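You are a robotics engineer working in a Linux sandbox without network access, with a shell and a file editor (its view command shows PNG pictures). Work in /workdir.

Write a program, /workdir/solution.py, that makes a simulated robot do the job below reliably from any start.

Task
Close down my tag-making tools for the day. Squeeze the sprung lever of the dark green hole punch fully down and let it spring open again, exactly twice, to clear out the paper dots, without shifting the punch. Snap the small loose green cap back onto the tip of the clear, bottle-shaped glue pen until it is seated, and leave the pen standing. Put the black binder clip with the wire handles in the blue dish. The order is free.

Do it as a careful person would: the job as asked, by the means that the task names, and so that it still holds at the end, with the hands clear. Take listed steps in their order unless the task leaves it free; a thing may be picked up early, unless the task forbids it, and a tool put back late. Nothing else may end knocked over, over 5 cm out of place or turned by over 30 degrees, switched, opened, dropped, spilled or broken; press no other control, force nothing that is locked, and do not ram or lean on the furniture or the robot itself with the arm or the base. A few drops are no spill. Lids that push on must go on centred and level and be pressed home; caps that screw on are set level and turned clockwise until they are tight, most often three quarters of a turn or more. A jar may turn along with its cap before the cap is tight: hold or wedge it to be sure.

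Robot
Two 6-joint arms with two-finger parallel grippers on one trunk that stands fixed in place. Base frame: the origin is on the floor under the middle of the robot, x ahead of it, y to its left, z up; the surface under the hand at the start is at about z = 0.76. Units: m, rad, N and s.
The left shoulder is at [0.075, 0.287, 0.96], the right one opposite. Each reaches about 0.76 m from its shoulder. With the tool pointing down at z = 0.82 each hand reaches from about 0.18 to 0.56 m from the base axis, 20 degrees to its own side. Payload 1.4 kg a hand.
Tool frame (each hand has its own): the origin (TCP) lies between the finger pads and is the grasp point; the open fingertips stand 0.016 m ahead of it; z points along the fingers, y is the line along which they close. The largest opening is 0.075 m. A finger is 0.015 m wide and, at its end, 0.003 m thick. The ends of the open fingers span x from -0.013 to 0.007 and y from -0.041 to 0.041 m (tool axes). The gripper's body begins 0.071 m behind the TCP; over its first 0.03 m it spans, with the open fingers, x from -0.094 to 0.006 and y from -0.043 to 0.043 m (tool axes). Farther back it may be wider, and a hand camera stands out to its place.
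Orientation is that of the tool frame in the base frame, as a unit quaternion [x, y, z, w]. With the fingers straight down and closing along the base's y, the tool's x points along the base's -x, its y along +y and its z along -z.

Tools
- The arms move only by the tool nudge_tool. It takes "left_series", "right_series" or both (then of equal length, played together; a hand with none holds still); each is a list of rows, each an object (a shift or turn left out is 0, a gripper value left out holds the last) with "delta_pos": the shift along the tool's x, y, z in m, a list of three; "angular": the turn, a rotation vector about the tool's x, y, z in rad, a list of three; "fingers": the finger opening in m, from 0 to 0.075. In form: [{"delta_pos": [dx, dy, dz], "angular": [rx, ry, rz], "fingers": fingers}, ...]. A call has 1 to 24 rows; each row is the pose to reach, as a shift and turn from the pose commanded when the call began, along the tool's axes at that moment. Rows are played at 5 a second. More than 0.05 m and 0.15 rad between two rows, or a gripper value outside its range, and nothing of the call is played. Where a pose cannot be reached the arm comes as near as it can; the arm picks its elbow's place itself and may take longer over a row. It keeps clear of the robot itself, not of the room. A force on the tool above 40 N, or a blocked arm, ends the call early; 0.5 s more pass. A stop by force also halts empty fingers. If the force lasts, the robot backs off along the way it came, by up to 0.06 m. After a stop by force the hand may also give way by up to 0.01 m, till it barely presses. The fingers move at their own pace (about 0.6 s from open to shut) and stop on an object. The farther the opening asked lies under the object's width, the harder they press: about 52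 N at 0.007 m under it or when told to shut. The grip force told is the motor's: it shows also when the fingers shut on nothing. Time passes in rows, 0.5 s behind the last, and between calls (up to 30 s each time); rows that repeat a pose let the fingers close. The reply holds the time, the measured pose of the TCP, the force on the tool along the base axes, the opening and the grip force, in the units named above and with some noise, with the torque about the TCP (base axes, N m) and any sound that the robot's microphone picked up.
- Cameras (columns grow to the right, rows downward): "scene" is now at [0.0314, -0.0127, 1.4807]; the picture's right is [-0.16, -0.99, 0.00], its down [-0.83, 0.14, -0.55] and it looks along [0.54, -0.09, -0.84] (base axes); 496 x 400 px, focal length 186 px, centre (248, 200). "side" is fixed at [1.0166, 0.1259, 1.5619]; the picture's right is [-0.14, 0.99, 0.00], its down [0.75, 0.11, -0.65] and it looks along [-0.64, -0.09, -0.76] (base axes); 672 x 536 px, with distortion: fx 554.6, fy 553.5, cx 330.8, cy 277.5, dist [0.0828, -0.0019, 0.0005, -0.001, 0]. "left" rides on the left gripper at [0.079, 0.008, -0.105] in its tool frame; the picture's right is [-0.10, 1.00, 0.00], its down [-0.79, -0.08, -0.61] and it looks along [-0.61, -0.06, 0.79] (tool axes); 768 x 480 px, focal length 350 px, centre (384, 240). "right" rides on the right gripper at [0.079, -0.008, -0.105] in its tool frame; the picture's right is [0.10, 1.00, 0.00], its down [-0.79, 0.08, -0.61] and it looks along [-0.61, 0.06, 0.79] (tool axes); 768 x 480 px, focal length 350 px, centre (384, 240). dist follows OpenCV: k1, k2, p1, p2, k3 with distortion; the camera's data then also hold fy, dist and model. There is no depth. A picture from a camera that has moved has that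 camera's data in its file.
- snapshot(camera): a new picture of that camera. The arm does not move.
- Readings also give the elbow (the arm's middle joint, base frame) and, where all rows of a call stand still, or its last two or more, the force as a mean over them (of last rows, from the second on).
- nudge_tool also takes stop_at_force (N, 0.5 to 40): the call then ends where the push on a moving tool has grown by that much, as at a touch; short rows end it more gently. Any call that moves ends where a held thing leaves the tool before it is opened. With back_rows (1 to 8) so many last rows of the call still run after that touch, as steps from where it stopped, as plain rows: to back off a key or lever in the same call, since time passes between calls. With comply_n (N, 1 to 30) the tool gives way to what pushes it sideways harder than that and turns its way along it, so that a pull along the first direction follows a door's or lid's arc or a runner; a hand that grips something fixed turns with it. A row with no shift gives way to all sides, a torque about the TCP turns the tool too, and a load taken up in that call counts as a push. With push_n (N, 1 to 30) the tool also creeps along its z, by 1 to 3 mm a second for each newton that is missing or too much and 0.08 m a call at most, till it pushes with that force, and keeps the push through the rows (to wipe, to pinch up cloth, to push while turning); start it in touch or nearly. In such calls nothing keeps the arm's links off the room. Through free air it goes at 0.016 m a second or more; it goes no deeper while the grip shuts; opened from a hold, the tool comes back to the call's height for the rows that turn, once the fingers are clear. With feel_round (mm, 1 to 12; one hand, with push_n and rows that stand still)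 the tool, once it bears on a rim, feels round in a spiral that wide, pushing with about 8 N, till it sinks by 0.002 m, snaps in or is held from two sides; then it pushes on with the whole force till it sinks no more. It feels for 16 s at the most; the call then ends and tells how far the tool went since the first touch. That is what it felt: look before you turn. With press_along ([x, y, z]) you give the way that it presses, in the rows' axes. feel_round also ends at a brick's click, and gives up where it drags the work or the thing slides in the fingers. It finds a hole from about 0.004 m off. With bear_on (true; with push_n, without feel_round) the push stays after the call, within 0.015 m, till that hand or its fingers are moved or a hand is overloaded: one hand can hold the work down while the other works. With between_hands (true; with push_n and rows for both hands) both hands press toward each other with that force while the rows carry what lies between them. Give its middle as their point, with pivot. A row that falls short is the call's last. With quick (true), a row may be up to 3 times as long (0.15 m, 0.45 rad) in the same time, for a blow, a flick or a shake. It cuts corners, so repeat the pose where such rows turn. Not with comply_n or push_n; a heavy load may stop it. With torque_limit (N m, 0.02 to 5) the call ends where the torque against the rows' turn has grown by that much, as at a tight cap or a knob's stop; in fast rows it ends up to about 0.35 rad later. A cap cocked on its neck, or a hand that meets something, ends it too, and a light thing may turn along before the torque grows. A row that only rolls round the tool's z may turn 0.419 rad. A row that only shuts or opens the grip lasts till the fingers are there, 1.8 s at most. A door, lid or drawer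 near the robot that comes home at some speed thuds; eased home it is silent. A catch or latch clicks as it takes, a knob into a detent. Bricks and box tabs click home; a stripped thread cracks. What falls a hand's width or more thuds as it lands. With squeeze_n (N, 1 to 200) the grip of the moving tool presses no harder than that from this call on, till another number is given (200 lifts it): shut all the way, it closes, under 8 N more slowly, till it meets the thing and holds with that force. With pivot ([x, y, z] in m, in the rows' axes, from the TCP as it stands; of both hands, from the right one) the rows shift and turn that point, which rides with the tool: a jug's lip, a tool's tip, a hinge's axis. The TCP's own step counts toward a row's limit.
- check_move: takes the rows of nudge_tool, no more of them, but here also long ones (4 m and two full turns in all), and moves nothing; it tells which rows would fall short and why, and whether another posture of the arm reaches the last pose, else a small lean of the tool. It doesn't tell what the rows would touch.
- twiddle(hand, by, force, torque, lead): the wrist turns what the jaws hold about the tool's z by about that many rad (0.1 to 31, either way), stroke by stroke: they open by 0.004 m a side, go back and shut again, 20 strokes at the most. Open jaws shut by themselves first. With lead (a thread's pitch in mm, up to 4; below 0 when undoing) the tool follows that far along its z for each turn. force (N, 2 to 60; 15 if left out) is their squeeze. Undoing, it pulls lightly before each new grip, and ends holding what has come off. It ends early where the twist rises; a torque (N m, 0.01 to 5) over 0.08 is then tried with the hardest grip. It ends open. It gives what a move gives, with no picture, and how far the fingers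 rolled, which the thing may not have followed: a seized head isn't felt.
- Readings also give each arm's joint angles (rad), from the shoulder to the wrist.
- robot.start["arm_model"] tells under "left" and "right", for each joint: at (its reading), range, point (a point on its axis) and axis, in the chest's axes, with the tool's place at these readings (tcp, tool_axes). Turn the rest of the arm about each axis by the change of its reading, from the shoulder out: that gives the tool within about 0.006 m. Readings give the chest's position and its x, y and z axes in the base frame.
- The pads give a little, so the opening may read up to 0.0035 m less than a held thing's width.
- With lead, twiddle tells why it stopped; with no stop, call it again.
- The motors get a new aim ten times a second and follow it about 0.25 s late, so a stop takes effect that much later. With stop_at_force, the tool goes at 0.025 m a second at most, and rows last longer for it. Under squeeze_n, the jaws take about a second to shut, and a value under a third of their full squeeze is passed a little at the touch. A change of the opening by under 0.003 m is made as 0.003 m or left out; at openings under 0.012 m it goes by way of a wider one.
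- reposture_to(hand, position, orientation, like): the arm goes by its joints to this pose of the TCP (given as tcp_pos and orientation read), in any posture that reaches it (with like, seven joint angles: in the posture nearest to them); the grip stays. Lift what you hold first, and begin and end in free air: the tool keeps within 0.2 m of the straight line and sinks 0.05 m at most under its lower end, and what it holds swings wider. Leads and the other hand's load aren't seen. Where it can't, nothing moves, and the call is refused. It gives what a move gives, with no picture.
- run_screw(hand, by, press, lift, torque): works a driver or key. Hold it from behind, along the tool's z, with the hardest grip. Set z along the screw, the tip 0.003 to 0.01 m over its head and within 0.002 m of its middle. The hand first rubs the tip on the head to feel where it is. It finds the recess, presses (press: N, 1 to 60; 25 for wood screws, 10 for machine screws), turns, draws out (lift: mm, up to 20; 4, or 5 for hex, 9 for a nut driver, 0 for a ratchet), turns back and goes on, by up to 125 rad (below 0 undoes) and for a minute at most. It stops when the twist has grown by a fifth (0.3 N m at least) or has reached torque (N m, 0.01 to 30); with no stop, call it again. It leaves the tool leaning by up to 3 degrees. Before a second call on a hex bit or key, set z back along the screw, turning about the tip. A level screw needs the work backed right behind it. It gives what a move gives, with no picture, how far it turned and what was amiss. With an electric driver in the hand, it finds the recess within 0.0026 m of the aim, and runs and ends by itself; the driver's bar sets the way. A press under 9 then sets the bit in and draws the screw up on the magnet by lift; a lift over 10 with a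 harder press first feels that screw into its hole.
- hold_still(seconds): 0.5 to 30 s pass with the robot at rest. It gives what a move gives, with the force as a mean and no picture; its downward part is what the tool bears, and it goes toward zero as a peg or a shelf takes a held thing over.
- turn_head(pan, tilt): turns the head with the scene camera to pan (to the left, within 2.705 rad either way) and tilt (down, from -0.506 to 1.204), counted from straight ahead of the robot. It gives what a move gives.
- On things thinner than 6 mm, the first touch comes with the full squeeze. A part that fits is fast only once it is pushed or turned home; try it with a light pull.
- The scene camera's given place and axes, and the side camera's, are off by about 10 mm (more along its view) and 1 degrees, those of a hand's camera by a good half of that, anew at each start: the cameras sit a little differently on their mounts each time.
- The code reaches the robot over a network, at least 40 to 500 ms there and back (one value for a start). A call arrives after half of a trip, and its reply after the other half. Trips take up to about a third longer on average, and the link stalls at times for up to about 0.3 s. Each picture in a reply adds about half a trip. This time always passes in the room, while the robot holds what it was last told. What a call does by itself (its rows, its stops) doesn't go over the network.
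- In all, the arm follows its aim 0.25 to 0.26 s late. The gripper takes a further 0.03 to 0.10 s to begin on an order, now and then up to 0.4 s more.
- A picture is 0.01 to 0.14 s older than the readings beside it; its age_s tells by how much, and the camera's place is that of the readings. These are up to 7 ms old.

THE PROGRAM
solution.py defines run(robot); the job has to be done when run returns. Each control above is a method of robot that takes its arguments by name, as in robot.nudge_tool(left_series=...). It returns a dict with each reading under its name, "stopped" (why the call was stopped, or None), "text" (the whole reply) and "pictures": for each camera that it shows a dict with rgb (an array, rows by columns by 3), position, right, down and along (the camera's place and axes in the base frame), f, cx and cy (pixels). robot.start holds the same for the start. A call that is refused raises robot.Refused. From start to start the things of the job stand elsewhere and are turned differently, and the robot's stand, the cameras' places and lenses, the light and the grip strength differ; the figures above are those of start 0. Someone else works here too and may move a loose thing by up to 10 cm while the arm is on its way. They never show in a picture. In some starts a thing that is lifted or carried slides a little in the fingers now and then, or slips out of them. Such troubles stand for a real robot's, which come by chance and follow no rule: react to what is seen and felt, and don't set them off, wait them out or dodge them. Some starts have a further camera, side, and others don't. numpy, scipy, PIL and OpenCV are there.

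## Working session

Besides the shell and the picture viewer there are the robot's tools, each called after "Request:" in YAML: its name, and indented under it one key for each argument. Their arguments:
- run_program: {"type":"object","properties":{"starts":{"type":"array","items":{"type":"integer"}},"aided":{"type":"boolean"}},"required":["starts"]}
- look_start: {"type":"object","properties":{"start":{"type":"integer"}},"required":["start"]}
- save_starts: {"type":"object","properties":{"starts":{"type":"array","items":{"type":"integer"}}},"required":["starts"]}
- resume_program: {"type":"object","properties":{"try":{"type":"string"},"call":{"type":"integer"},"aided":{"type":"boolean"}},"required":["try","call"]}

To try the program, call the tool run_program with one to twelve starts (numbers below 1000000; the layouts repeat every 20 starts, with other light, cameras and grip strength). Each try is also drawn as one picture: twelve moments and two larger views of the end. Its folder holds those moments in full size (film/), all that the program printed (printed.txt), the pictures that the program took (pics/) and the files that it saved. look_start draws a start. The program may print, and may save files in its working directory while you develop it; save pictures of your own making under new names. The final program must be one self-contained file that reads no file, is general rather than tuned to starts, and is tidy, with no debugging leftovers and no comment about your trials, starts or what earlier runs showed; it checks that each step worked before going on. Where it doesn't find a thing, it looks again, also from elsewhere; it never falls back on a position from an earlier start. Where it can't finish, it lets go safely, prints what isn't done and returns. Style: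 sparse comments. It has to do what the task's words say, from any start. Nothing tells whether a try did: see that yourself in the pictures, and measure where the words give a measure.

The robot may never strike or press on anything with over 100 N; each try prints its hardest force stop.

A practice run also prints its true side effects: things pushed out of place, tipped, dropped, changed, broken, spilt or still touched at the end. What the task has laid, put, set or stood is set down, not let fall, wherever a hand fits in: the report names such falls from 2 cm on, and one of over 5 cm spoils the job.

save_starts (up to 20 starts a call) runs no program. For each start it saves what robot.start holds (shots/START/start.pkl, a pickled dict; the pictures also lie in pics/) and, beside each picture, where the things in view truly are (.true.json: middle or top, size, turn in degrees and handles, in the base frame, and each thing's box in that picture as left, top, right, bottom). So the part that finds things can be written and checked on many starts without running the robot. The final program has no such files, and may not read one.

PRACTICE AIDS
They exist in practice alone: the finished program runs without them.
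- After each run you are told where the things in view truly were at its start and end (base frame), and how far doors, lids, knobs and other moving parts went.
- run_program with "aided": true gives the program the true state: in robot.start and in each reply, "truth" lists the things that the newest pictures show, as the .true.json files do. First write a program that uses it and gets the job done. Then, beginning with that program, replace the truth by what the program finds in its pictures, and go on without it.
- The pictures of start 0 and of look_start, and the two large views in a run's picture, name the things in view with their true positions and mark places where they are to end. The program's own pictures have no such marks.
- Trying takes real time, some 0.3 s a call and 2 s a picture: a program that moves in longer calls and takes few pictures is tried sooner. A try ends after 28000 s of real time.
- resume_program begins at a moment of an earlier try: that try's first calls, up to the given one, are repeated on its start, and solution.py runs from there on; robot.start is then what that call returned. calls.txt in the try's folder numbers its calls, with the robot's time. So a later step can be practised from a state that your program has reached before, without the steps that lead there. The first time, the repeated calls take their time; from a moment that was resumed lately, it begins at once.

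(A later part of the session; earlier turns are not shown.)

View /workdir/v/b.png

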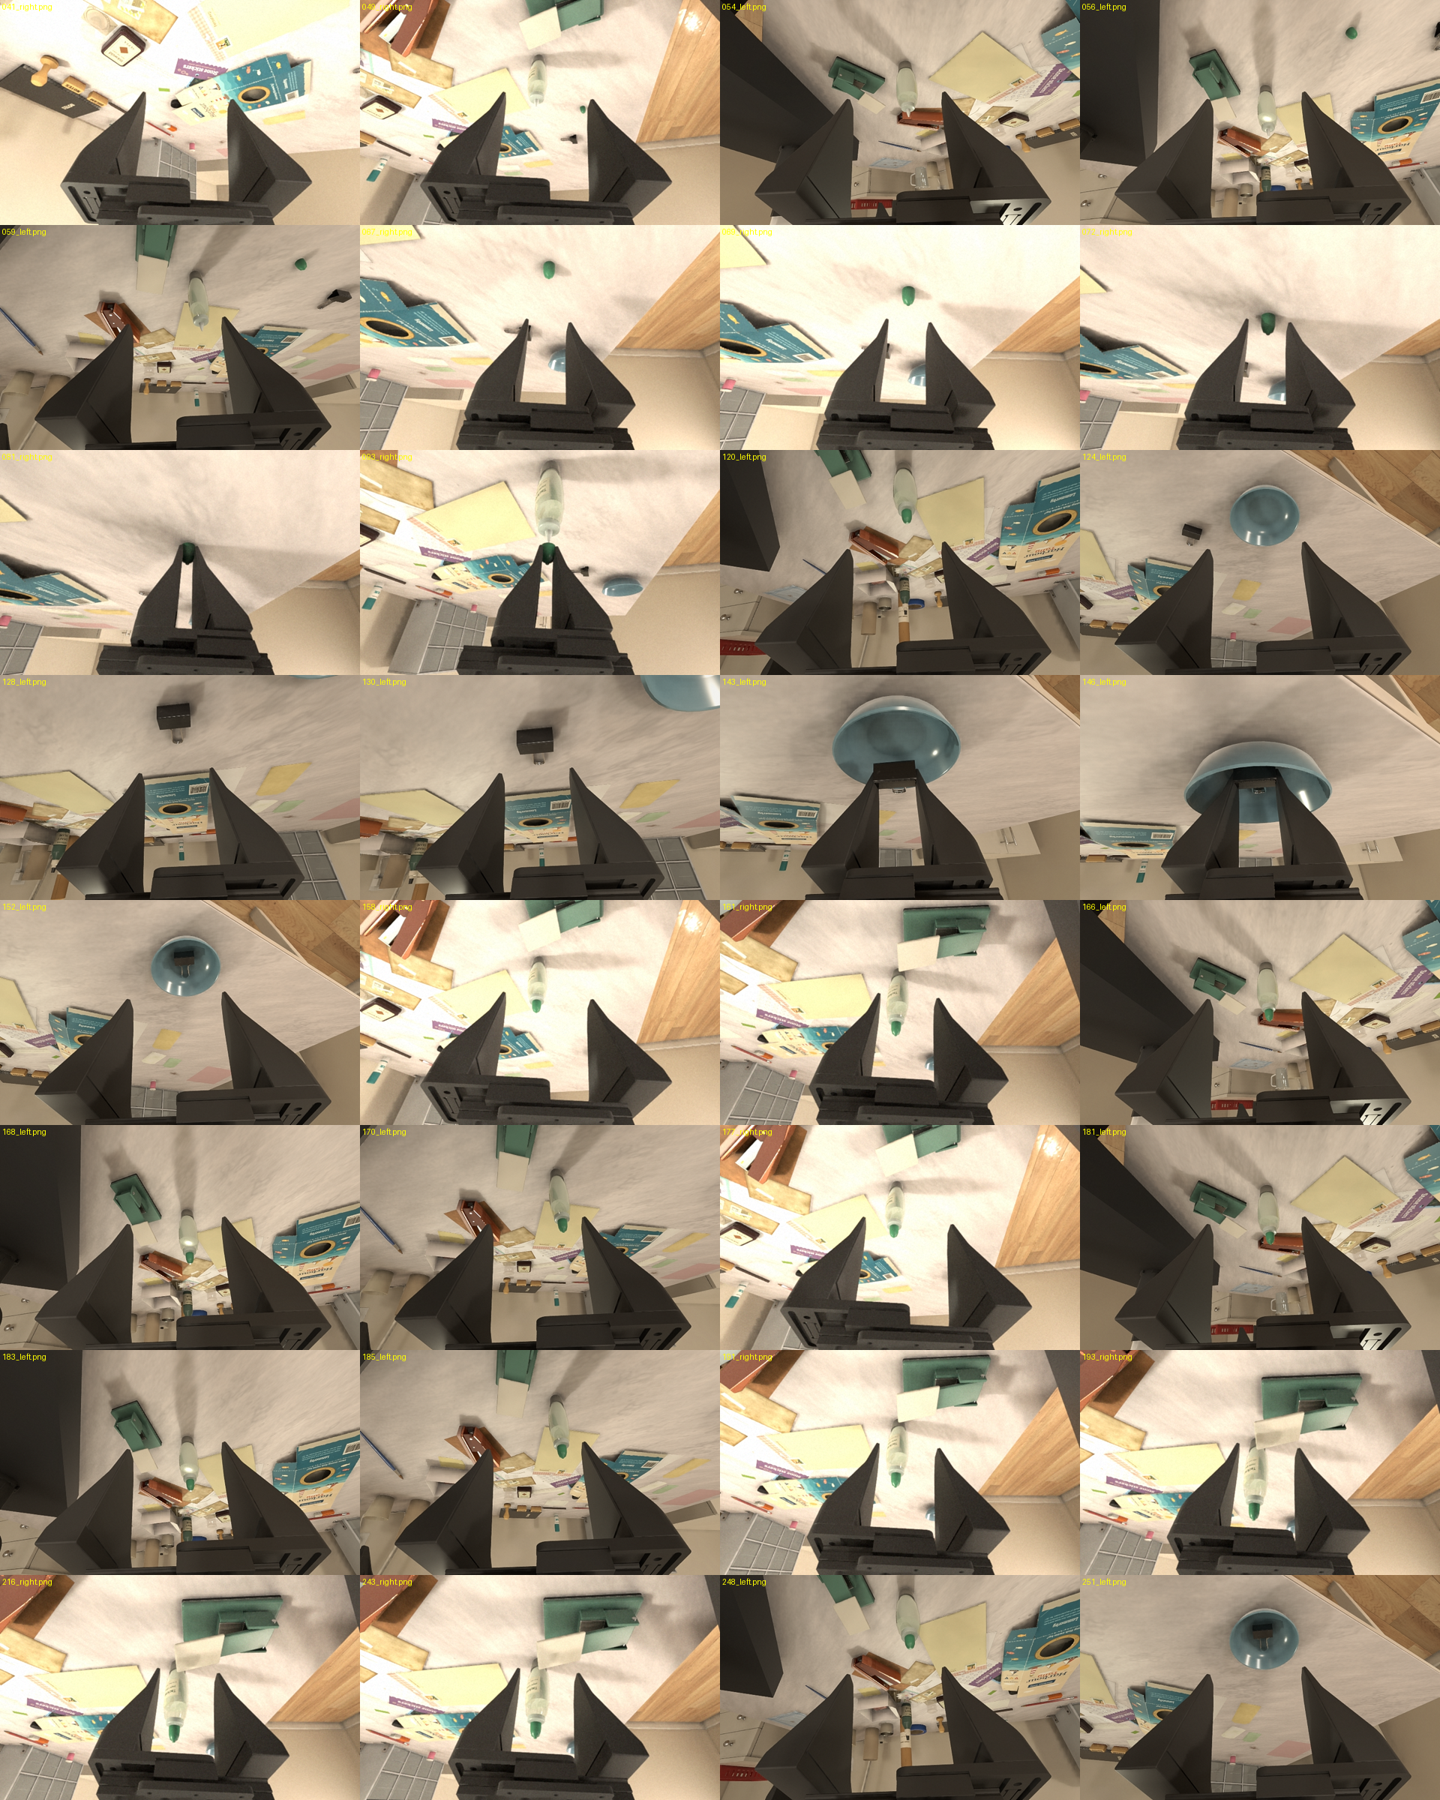

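View /workdir/v/a.png

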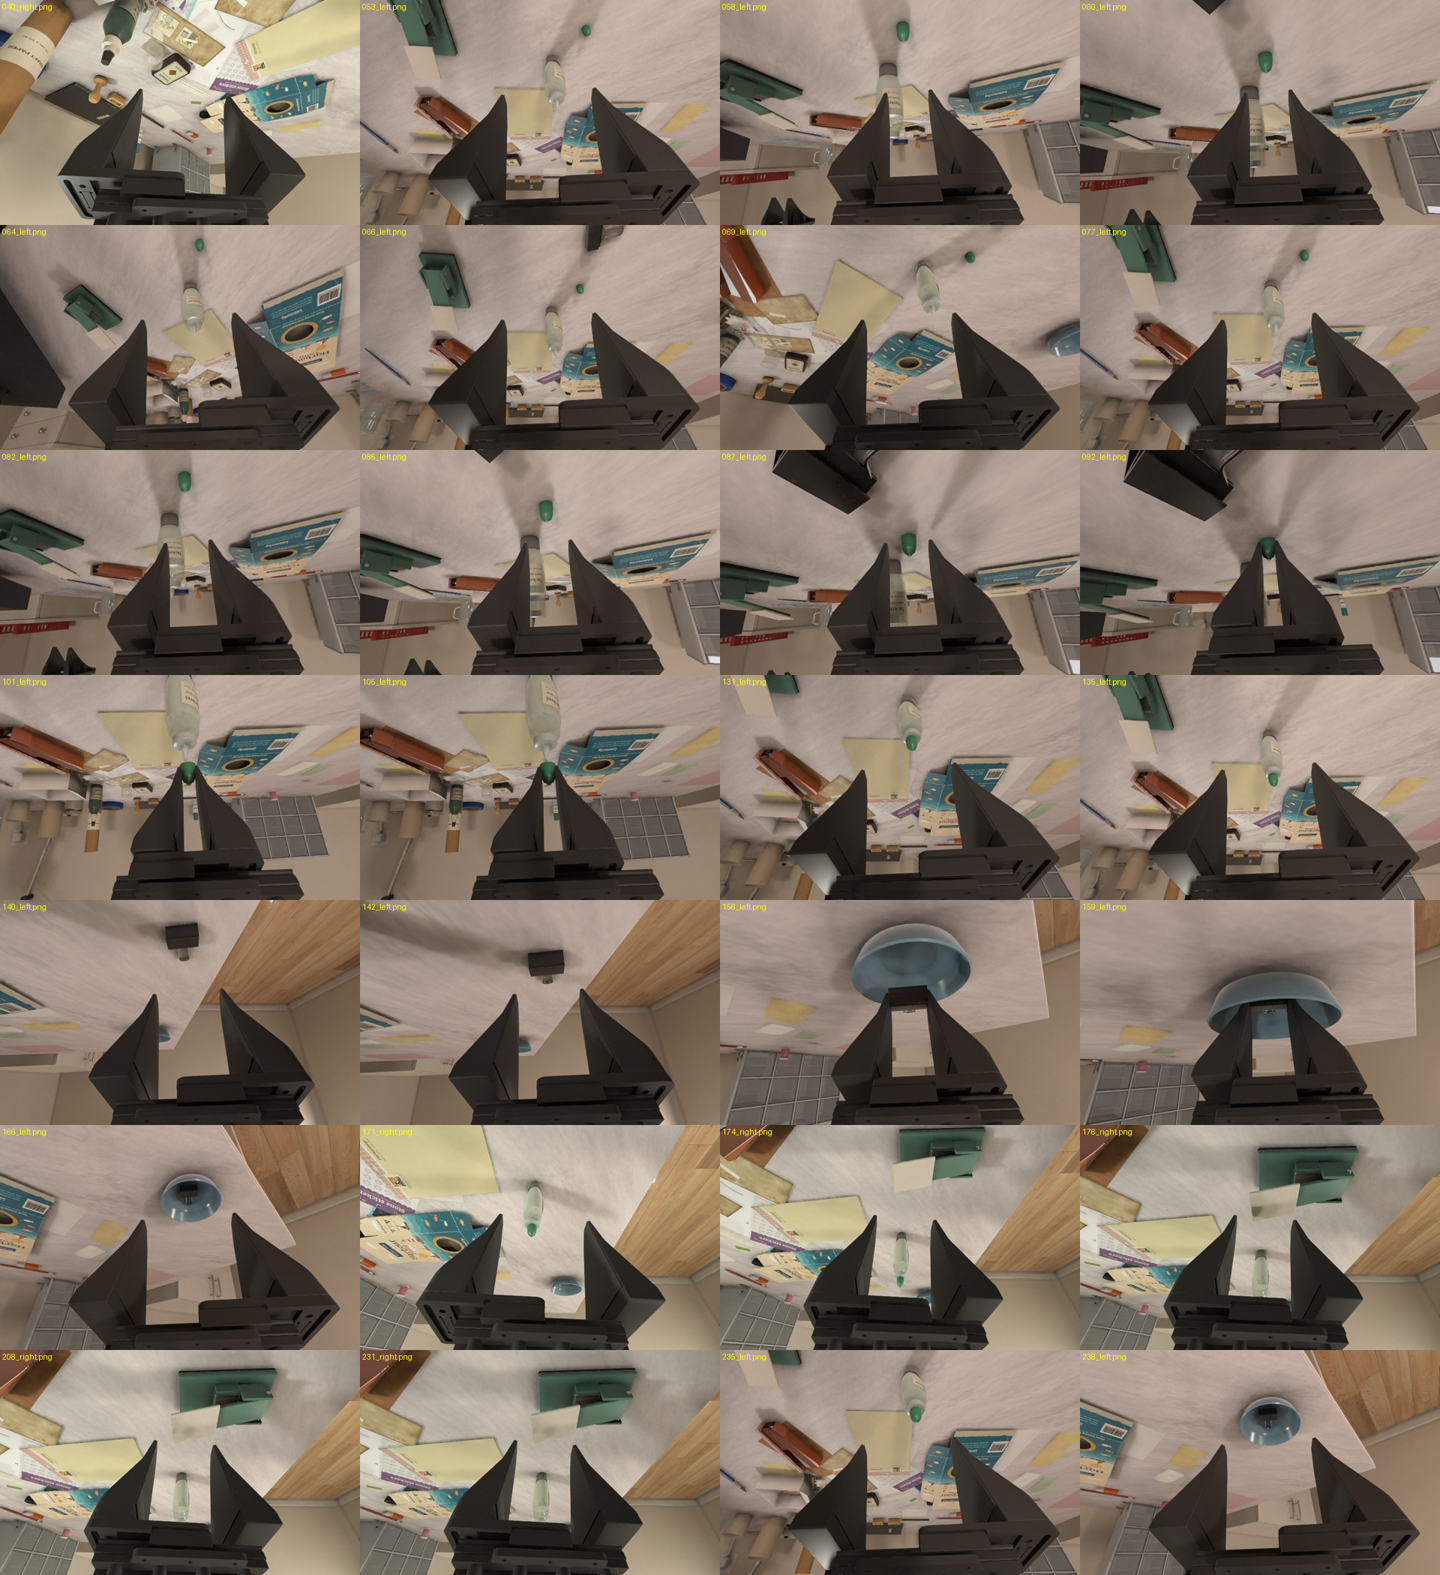

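Request:
run_program:
  starts: [7460,7461,7462,7463,7464,7465,7466,7467,7468,7469]
  aided: false

```text
start 7460: the program ran to its end; ended at 275 s after 179 calls; force stops 0; side effects: none; picture: runs/062_start7460/film.png
truly, at the start (base frame, m): punch lever middle [0.333, -0.191, 0.81], turned to -0.0 degrees (shut 0.0, open 22.0); glue pen middle [0.382, -0.062, 0.817], turned -58.0 degrees; binder clip middle [0.433, 0.09, 0.768], turned 45.0 degrees; blue sorting dish middle [0.722, 0.173, 0.776], turned -109.0 degrees; one-hole punch middle [0.322, -0.18, 0.78], turned -135.0 degrees; cap of the glue pen middle [0.481, -0.014, 0.769], turned -135.0 degrees; stapler arm middle [0.461, -0.359, 0.774], turned to -0.0 degrees (shut 0.0, open 7.0); staple magazine middle [0.444, -0.373, 0.774], turned to -0.0 degrees (shut 0.0, open 4.0); rose-gold stapler middle [0.437, -0.382, 0.774], turned -32.0 degrees; cream hang card with a checked header middle [0.582, -0.235, 0.762], turned -130.0 degrees; brown kraft card middle [0.475, -0.388, 0.76], turned -101.0 degrees; plain white card middle [0.608, -0.244, 0.76], turned -142.0 degrees; aged tan card middle [0.547, -0.356, 0.761], turned -180.0 degrees; blue side tab of the game carton middle [0.662, -0.139, 0.772], turned to -0.0 degrees (shut -5.0, open 150.0); strip of tape backing middle [0.555, -0.381, 0.762], its own corners [[0.557, -0.366, 0.763], [0.546, -0.392, 0.762], [0.552, -0.396, 0.762], [0.564, -0.368, 0.763]], 100% lying open; windmill postage stamp middle [0.658, -0.266, 0.762], turned -131.0 degrees
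truly, at the end (base frame, m): punch lever middle [0.333, -0.191, 0.81], turned to -0.0 degrees (shut 0.0, open 22.0); glue pen middle [0.382, -0.062, 0.817], turned -58.0 degrees; binder clip middle [0.714, 0.173, 0.772], turned 79.0 degrees; blue sorting dish middle [0.721, 0.173, 0.776], turned -109.0 degrees; strip of white gauze middle [0.223, -0.477, 0.761], its own corners [[0.257, -0.412, 0.761], [0.16, -0.521, 0.76], [0.187, -0.544, 0.76], [0.283, -0.434, 0.762]], 96% lying open; art brush middle [0.35, -0.612, 0.765], turned -45.0 degrees; rose-gold stapler middle [0.437, -0.382, 0.774], turned -32.0 degrees; staple magazine middle [0.444, -0.373, 0.774], turned to -0.0 degrees (shut 0.0, open 4.0); pale yellow card middle [0.456, -0.495, 0.76], turned -141.0 degrees; stapler arm middle [0.461, -0.359, 0.774], turned to -0.0 degrees (shut 0.0, open 7.0); brown kraft card middle [0.475, -0.388, 0.76], turned -101.0 degrees; cut-out tea card middle [0.488, -0.555, 0.764], turned -149.0 degrees; open white scrap box middle [0.513, -0.565, 0.782], turned -139.0 degrees; narrow dust flap of the white box middle [0.553, -0.515, 0.81], turned to -0.0 degrees (shut 155.0, open 0.0); piece of inked corrugated board middle [0.55, -0.486, 0.762], turned -135.0 degrees; strip of peeled liner middle [0.546, -0.496, 0.764], turned -152.0 degrees
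truly, parts that move: punch lever turns from 0 (shut) to 22 (open) degrees: -0 at the start, -0 to 22 on the way, -0 at the end; stapler arm turns from 0 (shut) to 7 (open) degrees: -0 at the start, -0 to -0 on the way, -0 at the end; staple magazine turns from 0 (shut) to 4 (open) degrees: -0 at the start, -0 to -0 on the way, -0 at the end; blue side tab of the game carton turns from -5 (shut) to 150 (open) degrees: -0 at the start, -0 to -0 on the way, -0 at the end; narrow dust flap of the white box turns from 155 (shut) to 0 (open) degrees: -0 at the start, -0 to -0 on the way, -0 at the end; barcode flap of the game carton turns from -5 (shut) to 150 (open) degrees: -0 at the start, -0 to -0 on the way, -0 at the end

start 7461: the program ran to its end; ended at 316 s after 180 calls; force stops 0; side effects: none; picture: runs/062_start7461/film.png
truly, at the start (base frame, m): punch lever middle [0.333, -0.12, 0.81], turned to -0.0 degrees (shut 0.0, open 22.0); glue pen middle [0.479, -0.064, 0.817], turned 123.0 degrees; binder clip middle [0.483, 0.199, 0.768], turned 127.0 degrees; blue sorting dish middle [0.547, 0.121, 0.776], turned -53.0 degrees; one-hole punch middle [0.322, -0.11, 0.78], turned -135.0 degrees; staple magazine middle [0.444, -0.302, 0.774], turned to -0.0 degrees (shut 0.0, open 4.0); stapler arm middle [0.461, -0.288, 0.774], turned to -0.0 degrees (shut 0.0, open 7.0); cap of the glue pen middle [0.481, 0.057, 0.769], turned -135.0 degrees; rose-gold stapler middle [0.437, -0.311, 0.774], turned -32.0 degrees; brown kraft card middle [0.475, -0.318, 0.76], turned -101.0 degrees; strip of white gauze middle [0.223, -0.407, 0.761], its own corners [[0.257, -0.341, 0.761], [0.16, -0.45, 0.76], [0.187, -0.473, 0.76], [0.283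, -0.363, 0.762]], 96% lying open; aged tan card middle [0.547, -0.285, 0.761], turned -180.0 degrees; cream hang card with a checked header middle [0.582, -0.164, 0.762], turned -130.0 degrees; strip of tape backing middle [0.555, -0.31, 0.762], its own corners [[0.557, -0.296, 0.763], [0.546, -0.321, 0.762], [0.552, -0.326, 0.762], [0.564, -0.298, 0.763]], 100% lying open; plain white card middle [0.608, -0.173, 0.76], turned -142.0 degrees; pale yellow card middle [0.456, -0.424, 0.76], turned -141.0 degrees
truly, at the end (base frame, m): punch lever middle [0.333, -0.12, 0.81], turned to -0.0 degrees (shut 0.0, open 22.0); glue pen middle [0.479, -0.065, 0.817], turned 123.0 degrees; binder clip middle [0.54, 0.125, 0.772], turned 74.0 degrees; blue sorting dish middle [0.547, 0.121, 0.776], turned -53.0 degrees; strip of white gauze middle [0.223, -0.407, 0.761], its own corners [[0.257, -0.341, 0.761], [0.16, -0.45, 0.76], [0.187, -0.473, 0.76], [0.283, -0.363, 0.762]], 96% lying open; art brush middle [0.35, -0.541, 0.765], turned -45.0 degrees; pale yellow card middle [0.456, -0.424, 0.76], turned -141.0 degrees; rose-gold stapler middle [0.437, -0.311, 0.774], turned -32.0 degrees; cut-out tea card middle [0.488, -0.484, 0.764], turned -149.0 degrees; open white scrap box middle [0.513, -0.495, 0.782], turned -139.0 degrees; staple magazine middle [0.444, -0.302, 0.774], turned to -0.0 degrees (shut 0.0, open 4.0); narrow dust flap of the white box middle [0.553, -0.444, 0.81], turned to -0.0 degrees (shut 155.0, open 0.0); stapler arm middle [0.461, -0.288, 0.774], turned to -0.0 degrees (shut 0.0, open 7.0); cut-out ticket card middle [0.525, -0.524, 0.764], turned -123.0 degrees; brown kraft card middle [0.475, -0.318, 0.76], turned -101.0 degrees; cap of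 the craft glue middle [0.609, -0.468, 0.884], turned 177.0 degrees
truly, parts that move: punch lever turns from 0 (shut) to 22 (open) degrees: -0 at the start, -0 to 22 on the way, -0 at the end; staple magazine turns from 0 (shut) to 4 (open) degrees: -0 at the start, -0 to -0 on the way, -0 at the end; stapler arm turns from 0 (shut) to 7 (open) degrees: -0 at the start, -0 to -0 on the way, -0 at the end; narrow dust flap of the white box turns from 155 (shut) to 0 (open) degrees: -0 at the start, -0 to -0 on the way, -0 at the end; blue side tab of the game carton turns from -5 (shut) to 150 (open) degrees: -0 at the start, -0 to -0 on the way, -0 at the end; barcode flap of the game carton turns from -5 (shut) to 150 (open) degrees: -0 at the start, -0 to -0 on the way, -0 at the end

start 7462: the program ran to its end; ended at 249 s after 175 calls; force stops 0; side effects: none; picture: runs/062_start7462/film.png
truly, at the start (base frame, m): punch lever middle [0.297, -0.156, 0.81], turned to -0.0 degrees (shut 0.0, open 22.0); glue pen middle [0.387, 0.057, 0.817], turned -159.0 degrees; binder clip middle [0.5, 0.138, 0.768], turned 18.0 degrees; blue sorting dish middle [0.615, 0.086, 0.776], turned 20.0 degrees; one-hole punch middle [0.286, -0.145, 0.78], turned -135.0 degrees; cap of the glue pen middle [0.445, 0.021, 0.769], turned -135.0 degrees; stapler arm middle [0.426, -0.324, 0.774], turned to -0.0 degrees (shut 0.0, open 7.0); staple magazine middle [0.408, -0.338, 0.774], turned to -0.0 degrees (shut 0.0, open 4.0); rose-gold stapler middle [0.402, -0.347, 0.774], turned -32.0 degrees; cream hang card with a checked header middle [0.547, -0.199, 0.762], turned -130.0 degrees; brown kraft card middle [0.439, -0.353, 0.76], turned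 -101.0 degrees; plain white card middle [0.573, -0.209, 0.76], turned -142.0 degrees; aged tan card middle [0.512, -0.32, 0.761], turned -180.0 degrees; blue side tab of the game carton middle [0.626, -0.104, 0.772], turned to -0.0 degrees (shut -5.0, open 150.0); strip of tape backing middle [0.52, -0.346, 0.762], its own corners [[0.522, -0.331, 0.763], [0.51, -0.357, 0.762], [0.517, -0.361, 0.762], [0.528, -0.333, 0.763]], 100% lying open; strip of white gauze middle [0.187, -0.442, 0.761], its own corners [[0.221, -0.377, 0.761], [0.124, -0.485, 0.76], [0.152, -0.509, 0.76], [0.248, -0.398, 0.762]], 96% lying open
truly, at the end (base frame, m): punch lever middle [0.298, -0.155, 0.81], turned to -0.0 degrees (shut 0.0, open 22.0); glue pen middle [0.386, 0.058, 0.817], turned -159.0 degrees; binder clip middle [0.608, 0.09, 0.772], turned 69.0 degrees; blue sorting dish middle [0.615, 0.087, 0.776], turned 20.0 degrees; strip of white gauze middle [0.187, -0.442, 0.761], its own corners [[0.221, -0.377, 0.761], [0.124, -0.485, 0.76], [0.152, -0.509, 0.76], [0.248, -0.398, 0.762]], 96% lying open; art brush middle [0.315, -0.576, 0.765], turned -45.0 degrees; pale yellow card middle [0.421, -0.46, 0.76], turned -141.0 degrees; rose-gold stapler middle [0.402, -0.347, 0.774], turned -32.0 degrees; staple magazine middle [0.408, -0.338, 0.774], turned to -0.0 degrees (shut 0.0, open 4.0); cut-out tea card middle [0.452, -0.519, 0.764], turned -149.0 degrees; stapler arm middle [0.426, -0.324, 0.774], turned to -0.0 degrees (shut 0.0, open 7.0); open white scrap box middle [0.477, -0.53, 0.782], turned -139.0 degrees; brown kraft card middle [0.439, -0.353, 0.76], turned -101.0 degrees; narrow dust flap of the white box middle [0.518, -0.48, 0.81], turned to -0.0 degrees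 (shut 155.0, open 0.0); cut-out ticket card middle [0.49, -0.56, 0.764], turned -123.0 degrees; strip of peeled liner middle [0.51, -0.461, 0.764], turned -152.0 degrees
truly, parts that move: punch lever turns from 0 (shut) to 22 (open) degrees: -0 at the start, -0 to 22 on the way, -0 at the end; stapler arm turns from 0 (shut) to 7 (open) degrees: -0 at the start, -0 to -0 on the way, -0 at the end; staple magazine turns from 0 (shut) to 4 (open) degrees: -0 at the start, -0 to -0 on the way, -0 at the end; blue side tab of the game carton turns from -5 (shut) to 150 (open) degrees: -0 at the start, -0 to -0 on the way, -0 at the end; narrow dust flap of the white box turns from 155 (shut) to 0 (open) degrees: -0 at the start, -0 to -0 on the way, -0 at the end; barcode flap of the game carton turns from -5 (shut) to 150 (open) degrees: -0 at the start, -0 to -0 on the way, -0 at the end

start 7463: the program ran to its end; ended at 258 s after 184 calls; force stops 0; side effects: none; picture: runs/062_start7463/film.png
truly, at the start (base frame, m): punch lever middle [0.262, -0.191, 0.81], turned to -0.0 degrees (shut 0.0, open 22.0); glue pen middle [0.438, -0.061, 0.817], turned -107.0 degrees; binder clip middle [0.351, 0.071, 0.768], turned -72.0 degrees; blue sorting dish middle [0.535, 0.25, 0.776], turned -57.0 degrees; one-hole punch middle [0.251, -0.18, 0.78], turned -135.0 degrees; cap of the glue pen middle [0.41, -0.014, 0.769], turned -135.0 degrees; stapler arm middle [0.39, -0.359, 0.774], turned to -0.0 degrees (shut 0.0, open 7.0); staple magazine middle [0.373, -0.373, 0.774], turned to -0.0 degrees (shut 0.0, open 4.0); cream hang card with a checked header middle [0.511, -0.235, 0.762], turned -130.0 degrees; rose-gold stapler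 middle [0.366, -0.382, 0.774], turned -32.0 degrees; plain white card middle [0.538, -0.244, 0.76], turned -142.0 degrees; brown kraft card middle [0.404, -0.388, 0.76], turned -101.0 degrees; aged tan card middle [0.477, -0.356, 0.761], turned -180.0 degrees; blue side tab of the game carton middle [0.591, -0.14, 0.772], turned to -0.0 degrees (shut -5.0, open 150.0); strip of tape backing middle [0.485, -0.381, 0.762], its own corners [[0.486, -0.366, 0.763], [0.475, -0.392, 0.762], [0.482, -0.396, 0.762], [0.493, -0.368, 0.763]], 100% lying open; windmill postage stamp middle [0.587, -0.266, 0.762], turned -131.0 degrees
truly, at the end (base frame, m): punch lever middle [0.262, -0.191, 0.81], turned to -0.0 degrees (shut 0.0, open 22.0); glue pen middle [0.439, -0.064, 0.817], turned -106.0 degrees; binder clip middle [0.539, 0.25, 0.772], turned -96.0 degrees; blue sorting dish middle [0.535, 0.25, 0.776], turned -57.0 degrees; strip of white gauze middle [0.152, -0.477, 0.761], its own corners [[0.186, -0.412, 0.761], [0.089, -0.521, 0.76], [0.116, -0.544, 0.76], [0.213, -0.434, 0.762]], 96% lying open; rose-gold stapler middle [0.366, -0.382, 0.774], turned -32.0 degrees; art brush middle [0.279, -0.612, 0.765], turned -45.0 degrees; pale yellow card middle [0.385, -0.495, 0.76], turned -141.0 degrees; staple magazine middle [0.373, -0.373, 0.774], turned to -0.0 degrees (shut 0.0, open 4.0); stapler arm middle [0.39, -0.359, 0.774], turned to -0.0 degrees (shut 0.0, open 7.0); cut-out tea card middle [0.417, -0.555, 0.764], turned -149.0 degrees; brown kraft card middle [0.404, -0.388, 0.76], turned -101.0 degrees; narrow dust flap of the white box middle [0.482, -0.515, 0.81], turned to -0.0 degrees (shut 155.0, open 0.0); open white scrap box middle [0.442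, -0.565, 0.782], turned -139.0 degrees; piece of inked corrugated board middle [0.479, -0.486, 0.762], turned -135.0 degrees; strip of peeled liner middle [0.475, -0.496, 0.764], turned -152.0 degrees
truly, parts that move: punch lever turns from 0 (shut) to 22 (open) degrees: -0 at the start, -0 to 22 on the way, -0 at the end; stapler arm turns from 0 (shut) to 7 (open) degrees: -0 at the start, -0 to -0 on the way, -0 at the end; staple magazine turns from 0 (shut) to 4 (open) degrees: -0 at the start, -0 to -0 on the way, -0 at the end; blue side tab of the game carton turns from -5 (shut) to 150 (open) degrees: -0 at the start, -0 to -0 on the way, -0 at the end; narrow dust flap of the white box turns from 155 (shut) to 0 (open) degrees: -0 at the start, -0 to -0 on the way, -0 at the end; barcode flap of the game carton turns from -5 (shut) to 150 (open) degrees: -0 at the start, -0 to -0 on the way, -0 at the end

start 7464: the program ran to its end; ended at 292 s after 185 calls; force stops 0; side effects: none; picture: runs/062_start7464/film.png
truly, at the start (base frame, m): punch lever middle [0.333, -0.12, 0.81], turned to -0.0 degrees (shut 0.0, open 22.0); glue pen middle [0.413, -0.072, 0.817], turned -169.0 degrees; binder clip middle [0.589, 0.025, 0.768], turned -161.0 degrees; blue sorting dish middle [0.642, 0.354, 0.776], turned 28.0 degrees; one-hole punch middle [0.322, -0.11, 0.78], turned -135.0 degrees; cap of the glue pen middle [0.481, 0.057, 0.769], turned -135.0 degrees; staple magazine middle [0.444, -0.302, 0.774], turned to -0.0 degrees (shut 0.0, open 4.0); stapler arm middle [0.461, -0.288, 0.774], turned to -0.0 degrees (shut 0.0, open 7.0); rose-gold stapler middle [0.437, -0.311, 0.774], turned -32.0 degrees; brown kraft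 card middle [0.475, -0.318, 0.76], turned -101.0 degrees; cream hang card with a checked header middle [0.582, -0.164, 0.762], turned -130.0 degrees; aged tan card middle [0.547, -0.285, 0.761], turned -180.0 degrees; plain white card middle [0.608, -0.173, 0.76], turned -142.0 degrees; strip of tape backing middle [0.555, -0.31, 0.762], its own corners [[0.557, -0.296, 0.763], [0.546, -0.321, 0.762], [0.552, -0.326, 0.762], [0.564, -0.298, 0.763]], 100% lying open
truly, at the end (base frame, m): punch lever middle [0.334, -0.119, 0.81], turned to -0.0 degrees (shut 0.0, open 22.0); glue pen middle [0.413, -0.072, 0.817], turned -169.0 degrees; binder clip middle [0.649, 0.354, 0.772], turned -85.0 degrees; blue sorting dish middle [0.642, 0.354, 0.776], turned 28.0 degrees; art brush middle [0.35, -0.541, 0.765], turned -45.0 degrees; pale yellow card middle [0.456, -0.424, 0.76], turned -141.0 degrees; rose-gold stapler middle [0.437, -0.311, 0.774], turned -32.0 degrees; cut-out tea card middle [0.488, -0.484, 0.764], turned -149.0 degrees; staple magazine middle [0.444, -0.302, 0.774], turned to -0.0 degrees (shut 0.0, open 4.0); open white scrap box middle [0.512, -0.495, 0.782], turned -139.0 degrees; narrow dust flap of the white box middle [0.553, -0.445, 0.81], turned to -0.0 degrees (shut 155.0, open 0.0); stapler arm middle [0.461, -0.288, 0.774], turned to -0.0 degrees (shut 0.0, open 7.0); cut-out ticket card middle [0.525, -0.524, 0.764], turned -123.0 degrees; brown kraft card middle [0.475, -0.318, 0.76], turned -101.0 degrees; strip of peeled liner middle [0.545, -0.426, 0.764], turned -152.0 degrees; piece of inked corrugated board middle [0.55, -0.416, 0.762], turned -135.0 degrees
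truly, parts that move: punch lever turns from 0 (shut) to 22 (open) degrees: -0 at the start, -0 to 22 on the way, -0 at the end; staple magazine turns from 0 (shut) to 4 (open) degrees: -0 at the start, -0 to -0 on the way, -0 at the end; stapler arm turns from 0 (shut) to 7 (open) degrees: -0 at the start, -0 to -0 on the way, -0 at the end; narrow dust flap of the white box turns from 155 (shut) to 0 (open) degrees: -0 at the start, -0 to -0 on the way, -0 at the end; blue side tab of the game carton turns from -5 (shut) to 150 (open) degrees: -0 at the start, -0 to -0 on the way, -0 at the end; barcode flap of the game carton turns from -5 (shut) to 150 (open) degrees: -0 at the start, -0 to -0 on the way, -0 at the end

start 7465: the program ran to its end; ended at 321 s after 183 calls; force stops 0; side effects: none; picture: runs/062_start7465/film.png
truly, at the start (base frame, m): punch lever middle [0.297, -0.156, 0.81], turned to -0.0 degrees (shut 0.0, open 22.0); glue pen middle [0.313, -0.044, 0.817], turned -104.0 degrees; binder clip middle [0.467, 0.087, 0.768], turned 22.0 degrees; blue sorting dish middle [0.641, 0.234, 0.776], turned 15.0 degrees; one-hole punch middle [0.286, -0.145, 0.78], turned -135.0 degrees; cap of the glue pen middle [0.445, 0.021, 0.769], turned -135.0 degrees; stapler arm middle [0.426, -0.324, 0.774], turned to -0.0 degrees (shut 0.0, open 7.0); staple magazine middle [0.408, -0.338, 0.774], turned to -0.0 degrees (shut 0.0, open 4.0); rose-gold stapler middle [0.402, -0.347, 0.774], turned -32.0 degrees; cream hang card with a checked header middle [0.547, -0.199, 0.762], turned -130.0 degrees; brown kraft card middle [0.439, -0.353, 0.76], turned -101.0 degrees; plain white card middle [0.573, -0.209, 0.76],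 turned -142.0 degrees; aged tan card middle [0.512, -0.32, 0.761], turned -180.0 degrees; strip of tape backing middle [0.52, -0.346, 0.762], its own corners [[0.522, -0.331, 0.763], [0.51, -0.357, 0.762], [0.517, -0.361, 0.762], [0.528, -0.333, 0.763]], 100% lying open; blue side tab of the game carton middle [0.626, -0.104, 0.772], turned to -0.0 degrees (shut -5.0, open 150.0); windmill postage stamp middle [0.622, -0.23, 0.762], turned -131.0 degrees
truly, at the end (base frame, m): punch lever middle [0.298, -0.155, 0.81], turned to -0.0 degrees (shut 0.0, open 22.0); glue pen middle [0.313, -0.044, 0.817], turned -104.0 degrees; binder clip middle [0.634, 0.233, 0.772], turned 84.0 degrees; blue sorting dish middle [0.641, 0.234, 0.776], turned 15.0 degrees; art brush middle [0.315, -0.576, 0.765], turned -45.0 degrees; pale yellow card middle [0.421, -0.46, 0.76], turned -141.0 degrees; rose-gold stapler middle [0.402, -0.347, 0.774], turned -32.0 degrees; staple magazine middle [0.408, -0.338, 0.774], turned to -0.0 degrees (shut 0.0, open 4.0); cut-out tea card middle [0.452, -0.519, 0.764], turned -149.0 degrees; stapler arm middle [0.426, -0.324, 0.774], turned to -0.0 degrees (shut 0.0, open 7.0); open white scrap box middle [0.477, -0.53, 0.782], turned -139.0 degrees; brown kraft card middle [0.439, -0.353, 0.76], turned -101.0 degrees; narrow dust flap of the white box middle [0.518, -0.48, 0.81], turned to -0.0 degrees (shut 155.0, open 0.0); cut-out ticket card middle [0.49, -0.56, 0.764], turned -123.0 degrees; strip of peeled liner middle [0.51, -0.461, 0.764], turned -152.0 degrees; piece of inked corrugated board middle [0.515, -0.451, 0.762], turned -135.0 degrees
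truly, parts that move: punch lever turns from 0 (shut) to 22 (open) degrees: -0 at the start, -0 to 22 on the way, -0 at the end; stapler arm turns from 0 (shut) to 7 (open) degrees: -0 at the start, -0 to -0 on the way, -0 at the end; staple magazine turns from 0 (shut) to 4 (open) degrees: -0 at the start, -0 to -0 on the way, -0 at the end; blue side tab of the game carton turns from -5 (shut) to 150 (open) degrees: -0 at the start, -0 to -0 on the way, -0 at the end; narrow dust flap of the white box turns from 155 (shut) to 0 (open) degrees: -0 at the start, -0 to -0 on the way, -0 at the end; barcode flap of the game carton turns from -5 (shut) to 150 (open) degrees: -0 at the start, -0 to -0 on the way, -0 at the end

start 7466: the program ran to its end; ended at 289 s after 187 calls; force stops 0; side effects: none; picture: runs/062_start7466/film.png
truly, at the start (base frame, m): punch lever middle [0.262, -0.191, 0.81], turned to -0.0 degrees (shut 0.0, open 22.0); glue pen middle [0.342, 0.013, 0.817], turned 3.0 degrees; binder clip middle [0.357, 0.117, 0.768], turned 119.0 degrees; blue sorting dish middle [0.651, 0.216, 0.776], turned 72.0 degrees; one-hole punch middle [0.251, -0.18, 0.78], turned -135.0 degrees; cap of the glue pen middle [0.41, -0.014, 0.769], turned -135.0 degrees; stapler arm middle [0.39, -0.359, 0.774], turned to -0.0 degrees (shut 0.0, open 7.0); cream hang card with a checked header middle [0.511, -0.235, 0.762], turned -130.0 degrees; staple magazine middle [0.373, -0.373, 0.774], turned to -0.0 degrees (shut 0.0, open 4.0); rose-gold stapler middle [0.366, -0.382, 0.774], turned -32.0 degrees; plain white card middle [0.538, -0.244, 0.76], turned -142.0 degrees; brown kraft card middle [0.404, -0.388, 0.76], turned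 -101.0 degrees; blue side tab of the game carton middle [0.591, -0.14, 0.772], turned to -0.0 degrees (shut -5.0, open 150.0); aged tan card middle [0.477, -0.356, 0.761], turned -180.0 degrees; strip of tape backing middle [0.485, -0.381, 0.762], its own corners [[0.486, -0.366, 0.763], [0.475, -0.392, 0.762], [0.482, -0.396, 0.762], [0.493, -0.368, 0.763]], 100% lying open; windmill postage stamp middle [0.587, -0.266, 0.762], turned -131.0 degrees
truly, at the end (base frame, m): punch lever middle [0.262, -0.191, 0.81], turned to -0.0 degrees (shut 0.0, open 22.0); glue pen middle [0.342, 0.015, 0.817], turned 3.0 degrees; binder clip middle [0.645, 0.213, 0.772], turned 78.0 degrees; blue sorting dish middle [0.651, 0.216, 0.776], turned 72.0 degrees; rose-gold stapler middle [0.366, -0.382, 0.774], turned -32.0 degrees; pale yellow card middle [0.385, -0.495, 0.76], turned -141.0 degrees; art brush middle [0.279, -0.612, 0.765], turned -45.0 degrees; staple magazine middle [0.373, -0.373, 0.774], turned to -0.0 degrees (shut 0.0, open 4.0); stapler arm middle [0.39, -0.359, 0.774], turned to -0.0 degrees (shut 0.0, open 7.0); cut-out tea card middle [0.417, -0.555, 0.764], turned -149.0 degrees; brown kraft card middle [0.404, -0.388, 0.76], turned -101.0 degrees; narrow dust flap of the white box middle [0.482, -0.515, 0.81], turned to -0.0 degrees (shut 155.0, open 0.0); open white scrap box middle [0.442, -0.565, 0.782], turned -139.0 degrees; cap of the craft glue middle [0.539, -0.539, 0.884], turned 177.0 degrees; piece of inked corrugated board middle [0.479, -0.486, 0.762], turned -135.0 degrees; strip of peeled liner middle [0.475, -0.496, 0.764], turned -152.0 degrees
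truly, parts that move: punch lever turns from 0 (shut) to 22 (open) degrees: -0 at the start, -0 to 22 on the way, -0 at the end; stapler arm turns from 0 (shut) to 7 (open) degrees: -0 at the start, -0 to -0 on the way, -0 at the end; staple magazine turns from 0 (shut) to 4 (open) degrees: -0 at the start, -0 to -0 on the way, -0 at the end; blue side tab of the game carton turns from -5 (shut) to 150 (open) degrees: -0 at the start, -0 to -0 on the way, -0 at the end; narrow dust flap of the white box turns from 155 (shut) to 0 (open) degrees: -0 at the start, -0 to -0 on the way, -0 at the end; barcode flap of the game carton turns from -5 (shut) to 150 (open) degrees: -0 at the start, -0 to -0 on the way, -0 at the end

start 7467: the program ran to its end; ended at 257 s after 178 calls; force stops 0; side effects: none; picture: runs/062_start7467/film.png
truly, at the start (base frame, m): punch lever middle [0.297, -0.156, 0.81], turned to -0.0 degrees (shut 0.0, open 22.0); glue pen middle [0.463, -0.035, 0.817], turned 15.0 degrees; binder clip middle [0.538, 0.12, 0.768], turned 128.0 degrees; blue sorting dish middle [0.66, 0.204, 0.776], turned -37.0 degrees; one-hole punch middle [0.286, -0.145, 0.78], turned -135.0 degrees; cap of the glue pen middle [0.445, 0.021, 0.769], turned -135.0 degrees; stapler arm middle [0.426, -0.324, 0.774], turned to -0.0 degrees (shut 0.0, open 7.0); staple magazine middle [0.408, -0.337, 0.774], turned to -0.0 degrees (shut 0.0, open 4.0); rose-gold stapler middle [0.402, -0.347, 0.774], turned -32.0 degrees; brown kraft card middle [0.439, -0.353, 0.76], turned -101.0 degrees; cream hang card with a checked header middle [0.547, -0.199, 0.762], turned -130.0 degrees; aged tan card middle [0.512, -0.32, 0.761], turned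 -180.0 degrees; plain white card middle [0.573, -0.209, 0.76], turned -142.0 degrees; strip of tape backing middle [0.52, -0.346, 0.762], its own corners [[0.522, -0.331, 0.763], [0.51, -0.357, 0.762], [0.517, -0.361, 0.762], [0.528, -0.333, 0.763]], 100% lying open
truly, at the end (base frame, m): punch lever middle [0.298, -0.155, 0.81], turned to -0.0 degrees (shut 0.0, open 22.0); glue pen middle [0.465, -0.035, 0.817], turned 14.0 degrees; binder clip middle [0.653, 0.204, 0.772], turned 80.0 degrees; blue sorting dish middle [0.66, 0.204, 0.776], turned -37.0 degrees; art brush middle [0.315, -0.576, 0.765], turned -45.0 degrees; pale yellow card middle [0.421, -0.46, 0.76], turned -141.0 degrees; rose-gold stapler middle [0.402, -0.347, 0.774], turned -32.0 degrees; staple magazine middle [0.408, -0.337, 0.774], turned to -0.0 degrees (shut 0.0, open 4.0); cut-out tea card middle [0.452, -0.519, 0.764], turned -149.0 degrees; open white scrap box middle [0.477, -0.53, 0.782], turned -139.0 degrees; stapler arm middle [0.426, -0.324, 0.774], turned to -0.0 degrees (shut 0.0, open 7.0); narrow dust flap of the white box middle [0.518, -0.48, 0.81], turned to -0.0 degrees (shut 155.0, open 0.0); brown kraft card middle [0.439, -0.353, 0.76], turned -101.0 degrees; cut-out ticket card middle [0.49, -0.56, 0.764], turned -123.0 degrees; strip of peeled liner middle [0.51, -0.461, 0.764], turned -152.0 degrees; piece of inked corrugated board middle [0.515, -0.451, 0.762], turned -135.0 degrees
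truly, parts that move: punch lever turns from 0 (shut) to 22 (open) degrees: -0 at the start, -0 to 22 on the way, -0 at the end; stapler arm turns from 0 (shut) to 7 (open) degrees: -0 at the start, -0 to -0 on the way, -0 at the end; staple magazine turns from 0 (shut) to 4 (open) degrees: -0 at the start, -0 to -0 on the way, -0 at the end; narrow dust flap of the white box turns from 155 (shut) to 0 (open) degrees: -0 at the start, -0 to -0 on the way, -0 at the end; barcode flap of the game carton turns from -5 (shut) to 150 (open) degrees: -0 at the start, -0 to -0 on the way, -0 at the end; blue side tab of the game carton turns from -5 (shut) to 150 (open) degrees: -0 at the start, -0 to -0 on the way, -0 at the end

start 7468: the program ran to its end; ended at 434 s after 317 calls; force stops 0; side effects: none; picture: runs/062_start7468/film.png
truly, at the start (base frame, m): punch lever middle [0.333, -0.191, 0.81], turned to -0.0 degrees (shut 0.0, open 22.0); glue pen middle [0.545, -0.042, 0.817], turned 165.0 degrees; binder clip middle [0.482, 0.156, 0.768], turned 96.0 degrees; blue sorting dish middle [0.629, 0.198, 0.776], turned 54.0 degrees; one-hole punch middle [0.322, -0.18, 0.78], turned -135.0 degrees; cap of the glue pen middle [0.481, -0.014, 0.769], turned -135.0 degrees; stapler arm middle [0.461, -0.359, 0.774], turned to -0.0 degrees (shut 0.0, open 7.0); staple magazine middle [0.444, -0.373, 0.774], turned to -0.0 degrees (shut 0.0, open 4.0); rose-gold stapler middle [0.437, -0.382, 0.774], turned -32.0 degrees; cream hang card with a checked header middle [0.582, -0.235, 0.762], turned -130.0 degrees; brown kraft card middle [0.475, -0.388, 0.76], turned -101.0 degrees; plain white card middle [0.608, -0.244, 0.76], turned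 -142.0 degrees
truly, at the end (base frame, m): punch lever middle [0.333, -0.191, 0.81], turned to -0.0 degrees (shut 0.0, open 22.0); glue pen middle [0.546, -0.041, 0.817], turned 164.0 degrees; binder clip middle [0.622, 0.198, 0.772], turned 78.0 degrees; blue sorting dish middle [0.629, 0.198, 0.776], turned 54.0 degrees; strip of white gauze middle [0.223, -0.477, 0.761], its own corners [[0.257, -0.412, 0.761], [0.16, -0.521, 0.76], [0.187, -0.544, 0.76], [0.283, -0.434, 0.762]], 96% lying open; art brush middle [0.35, -0.612, 0.765], turned -45.0 degrees; rose-gold stapler middle [0.437, -0.382, 0.774], turned -32.0 degrees; pale yellow card middle [0.456, -0.495, 0.76], turned -141.0 degrees; staple magazine middle [0.444, -0.373, 0.774], turned to -0.0 degrees (shut 0.0, open 4.0); stapler arm middle [0.461, -0.359, 0.774], turned to -0.0 degrees (shut 0.0, open 7.0); brown kraft card middle [0.475, -0.388, 0.76], turned -101.0 degrees; cut-out tea card middle [0.488, -0.555, 0.764], turned -149.0 degrees; open white scrap box middle [0.512, -0.565, 0.782], turned -139.0 degrees; narrow dust flap of the white box middle [0.553, -0.515, 0.81], turned to -0.0 degrees (shut 155.0, open 0.0); piece of inked corrugated board middle [0.55, -0.486, 0.762], turned -135.0 degrees; strip of peeled liner middle [0.545, -0.497, 0.764], turned -152.0 degrees
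truly, parts that move: punch lever turns from 0 (shut) to 22 (open) degrees: -0 at the start, -0 to 22 on the way, -0 at the end; stapler arm turns from 0 (shut) to 7 (open) degrees: -0 at the start, -0 to -0 on the way, -0 at the end; staple magazine turns from 0 (shut) to 4 (open) degrees: -0 at the start, -0 to -0 on the way, -0 at the end; narrow dust flap of the white box turns from 155 (shut) to 0 (open) degrees: -0 at the start, -0 to -0 on the way, -0 at the end; barcode flap of the game carton turns from -5 (shut) to 150 (open) degrees: -0 at the start, -0 to -0 on the way, -0 at the end; blue side tab of the game carton turns from -5 (shut) to 150 (open) degrees: -0 at the start, -0 to -0 on the way, -0 at the end

start 7469: the program ran to its end; ended at 263 s after 174 calls; force stops 0; side effects: none; picture: runs/062_start7469/film.png
truly, at the start (base frame, m): punch lever middle [0.333, -0.191, 0.81], turned to -0.0 degrees (shut 0.0, open 22.0); glue pen middle [0.351, 0.012, 0.817], turned -33.0 degrees; binder clip middle [0.591, 0.062, 0.768], turned 40.0 degrees; blue sorting dish middle [0.639, 0.205, 0.776], turned 36.0 degrees; strip of white gauze middle [0.223, -0.477, 0.761], its own corners [[0.257, -0.412, 0.761], [0.16, -0.521, 0.76], [0.187, -0.544, 0.76], [0.283, -0.434, 0.762]], 96% lying open; rose-gold stapler middle [0.437, -0.382, 0.774], turned -32.0 degrees; staple magazine middle [0.444, -0.373, 0.774], turned to -0.0 degrees (shut 0.0, open 4.0); art brush middle [0.35, -0.612, 0.765], turned -45.0 degrees; cap of the glue pen middle [0.481, -0.014, 0.769], turned -135.0 degrees; pale yellow card middle [0.456, -0.495, 0.76], turned -141.0 degrees; stapler arm middle [0.461, -0.359, 0.774], turned to -0.0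 degrees (shut 0.0, open 7.0); brown kraft card middle [0.475, -0.388, 0.76], turned -101.0 degrees; cut-out tea card middle [0.488, -0.555, 0.764], turned -149.0 degrees; narrow dust flap of the white box middle [0.553, -0.515, 0.81], turned to -0.0 degrees (shut 155.0, open 0.0); open white scrap box middle [0.513, -0.565, 0.782], turned -139.0 degrees; one-hole punch middle [0.322, -0.18, 0.78], turned -135.0 degrees
truly, at the end (base frame, m): punch lever middle [0.333, -0.191, 0.81], turned to -0.0 degrees (shut 0.0, open 22.0); glue pen middle [0.352, 0.012, 0.817], turned -33.0 degrees; binder clip middle [0.632, 0.206, 0.772], turned 79.0 degrees; blue sorting dish middle [0.639, 0.205, 0.776], turned 36.0 degrees; strip of white gauze middle [0.223, -0.477, 0.761], its own corners [[0.257, -0.412, 0.761], [0.16, -0.521, 0.76], [0.187, -0.544, 0.76], [0.283, -0.434, 0.762]], 96% lying open; art brush middle [0.35, -0.612, 0.765], turned -45.0 degrees; rose-gold stapler middle [0.437, -0.382, 0.774], turned -32.0 degrees; pale yellow card middle [0.456, -0.495, 0.76], turned -141.0 degrees; staple magazine middle [0.444, -0.373, 0.774], turned to -0.0 degrees (shut 0.0, open 4.0); stapler arm middle [0.461, -0.359, 0.774], turned to -0.0 degrees (shut 0.0, open 7.0); brown kraft card middle [0.475, -0.388, 0.76], turned -101.0 degrees; cut-out tea card middle [0.488, -0.555, 0.764], turned -149.0 degrees; open white scrap box middle [0.513, -0.565, 0.782], turned -139.0 degrees; narrow dust flap of the white box middle [0.553, -0.515, 0.81], turned to -0.0 degrees (shut 155.0, open 0.0); piece of inked corrugated board middle [0.55, -0.486, 0.762], turned -135.0 degrees; strip of peeled liner middle [0.546, -0.496, 0.764], turned -152.0 degrees
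truly, parts that move: punch lever turns from 0 (shut) to 22 (open) degrees: -0 at the start, -0 to 22 on the way, -0 at the end; staple magazine turns from 0 (shut) to 4 (open) degrees: -0 at the start, -0 to -0 on the way, -0 at the end; stapler arm turns from 0 (shut) to 7 (open) degrees: -0 at the start, -0 to -0 on the way, -0 at the end; narrow dust flap of the white box turns from 155 (shut) to 0 (open) degrees: -0 at the start, -0 to -0 on the way, -0 at the end; barcode flap of the game carton turns from -5 (shut) to 150 (open) degrees: -0 at the start, -0 to -0 on the way, -0 at the end; blue side tab of the game carton turns from -5 (shut) to 150 (open) degrees: -0 at the start, -0 to -0 on the way, -0 at the end
```

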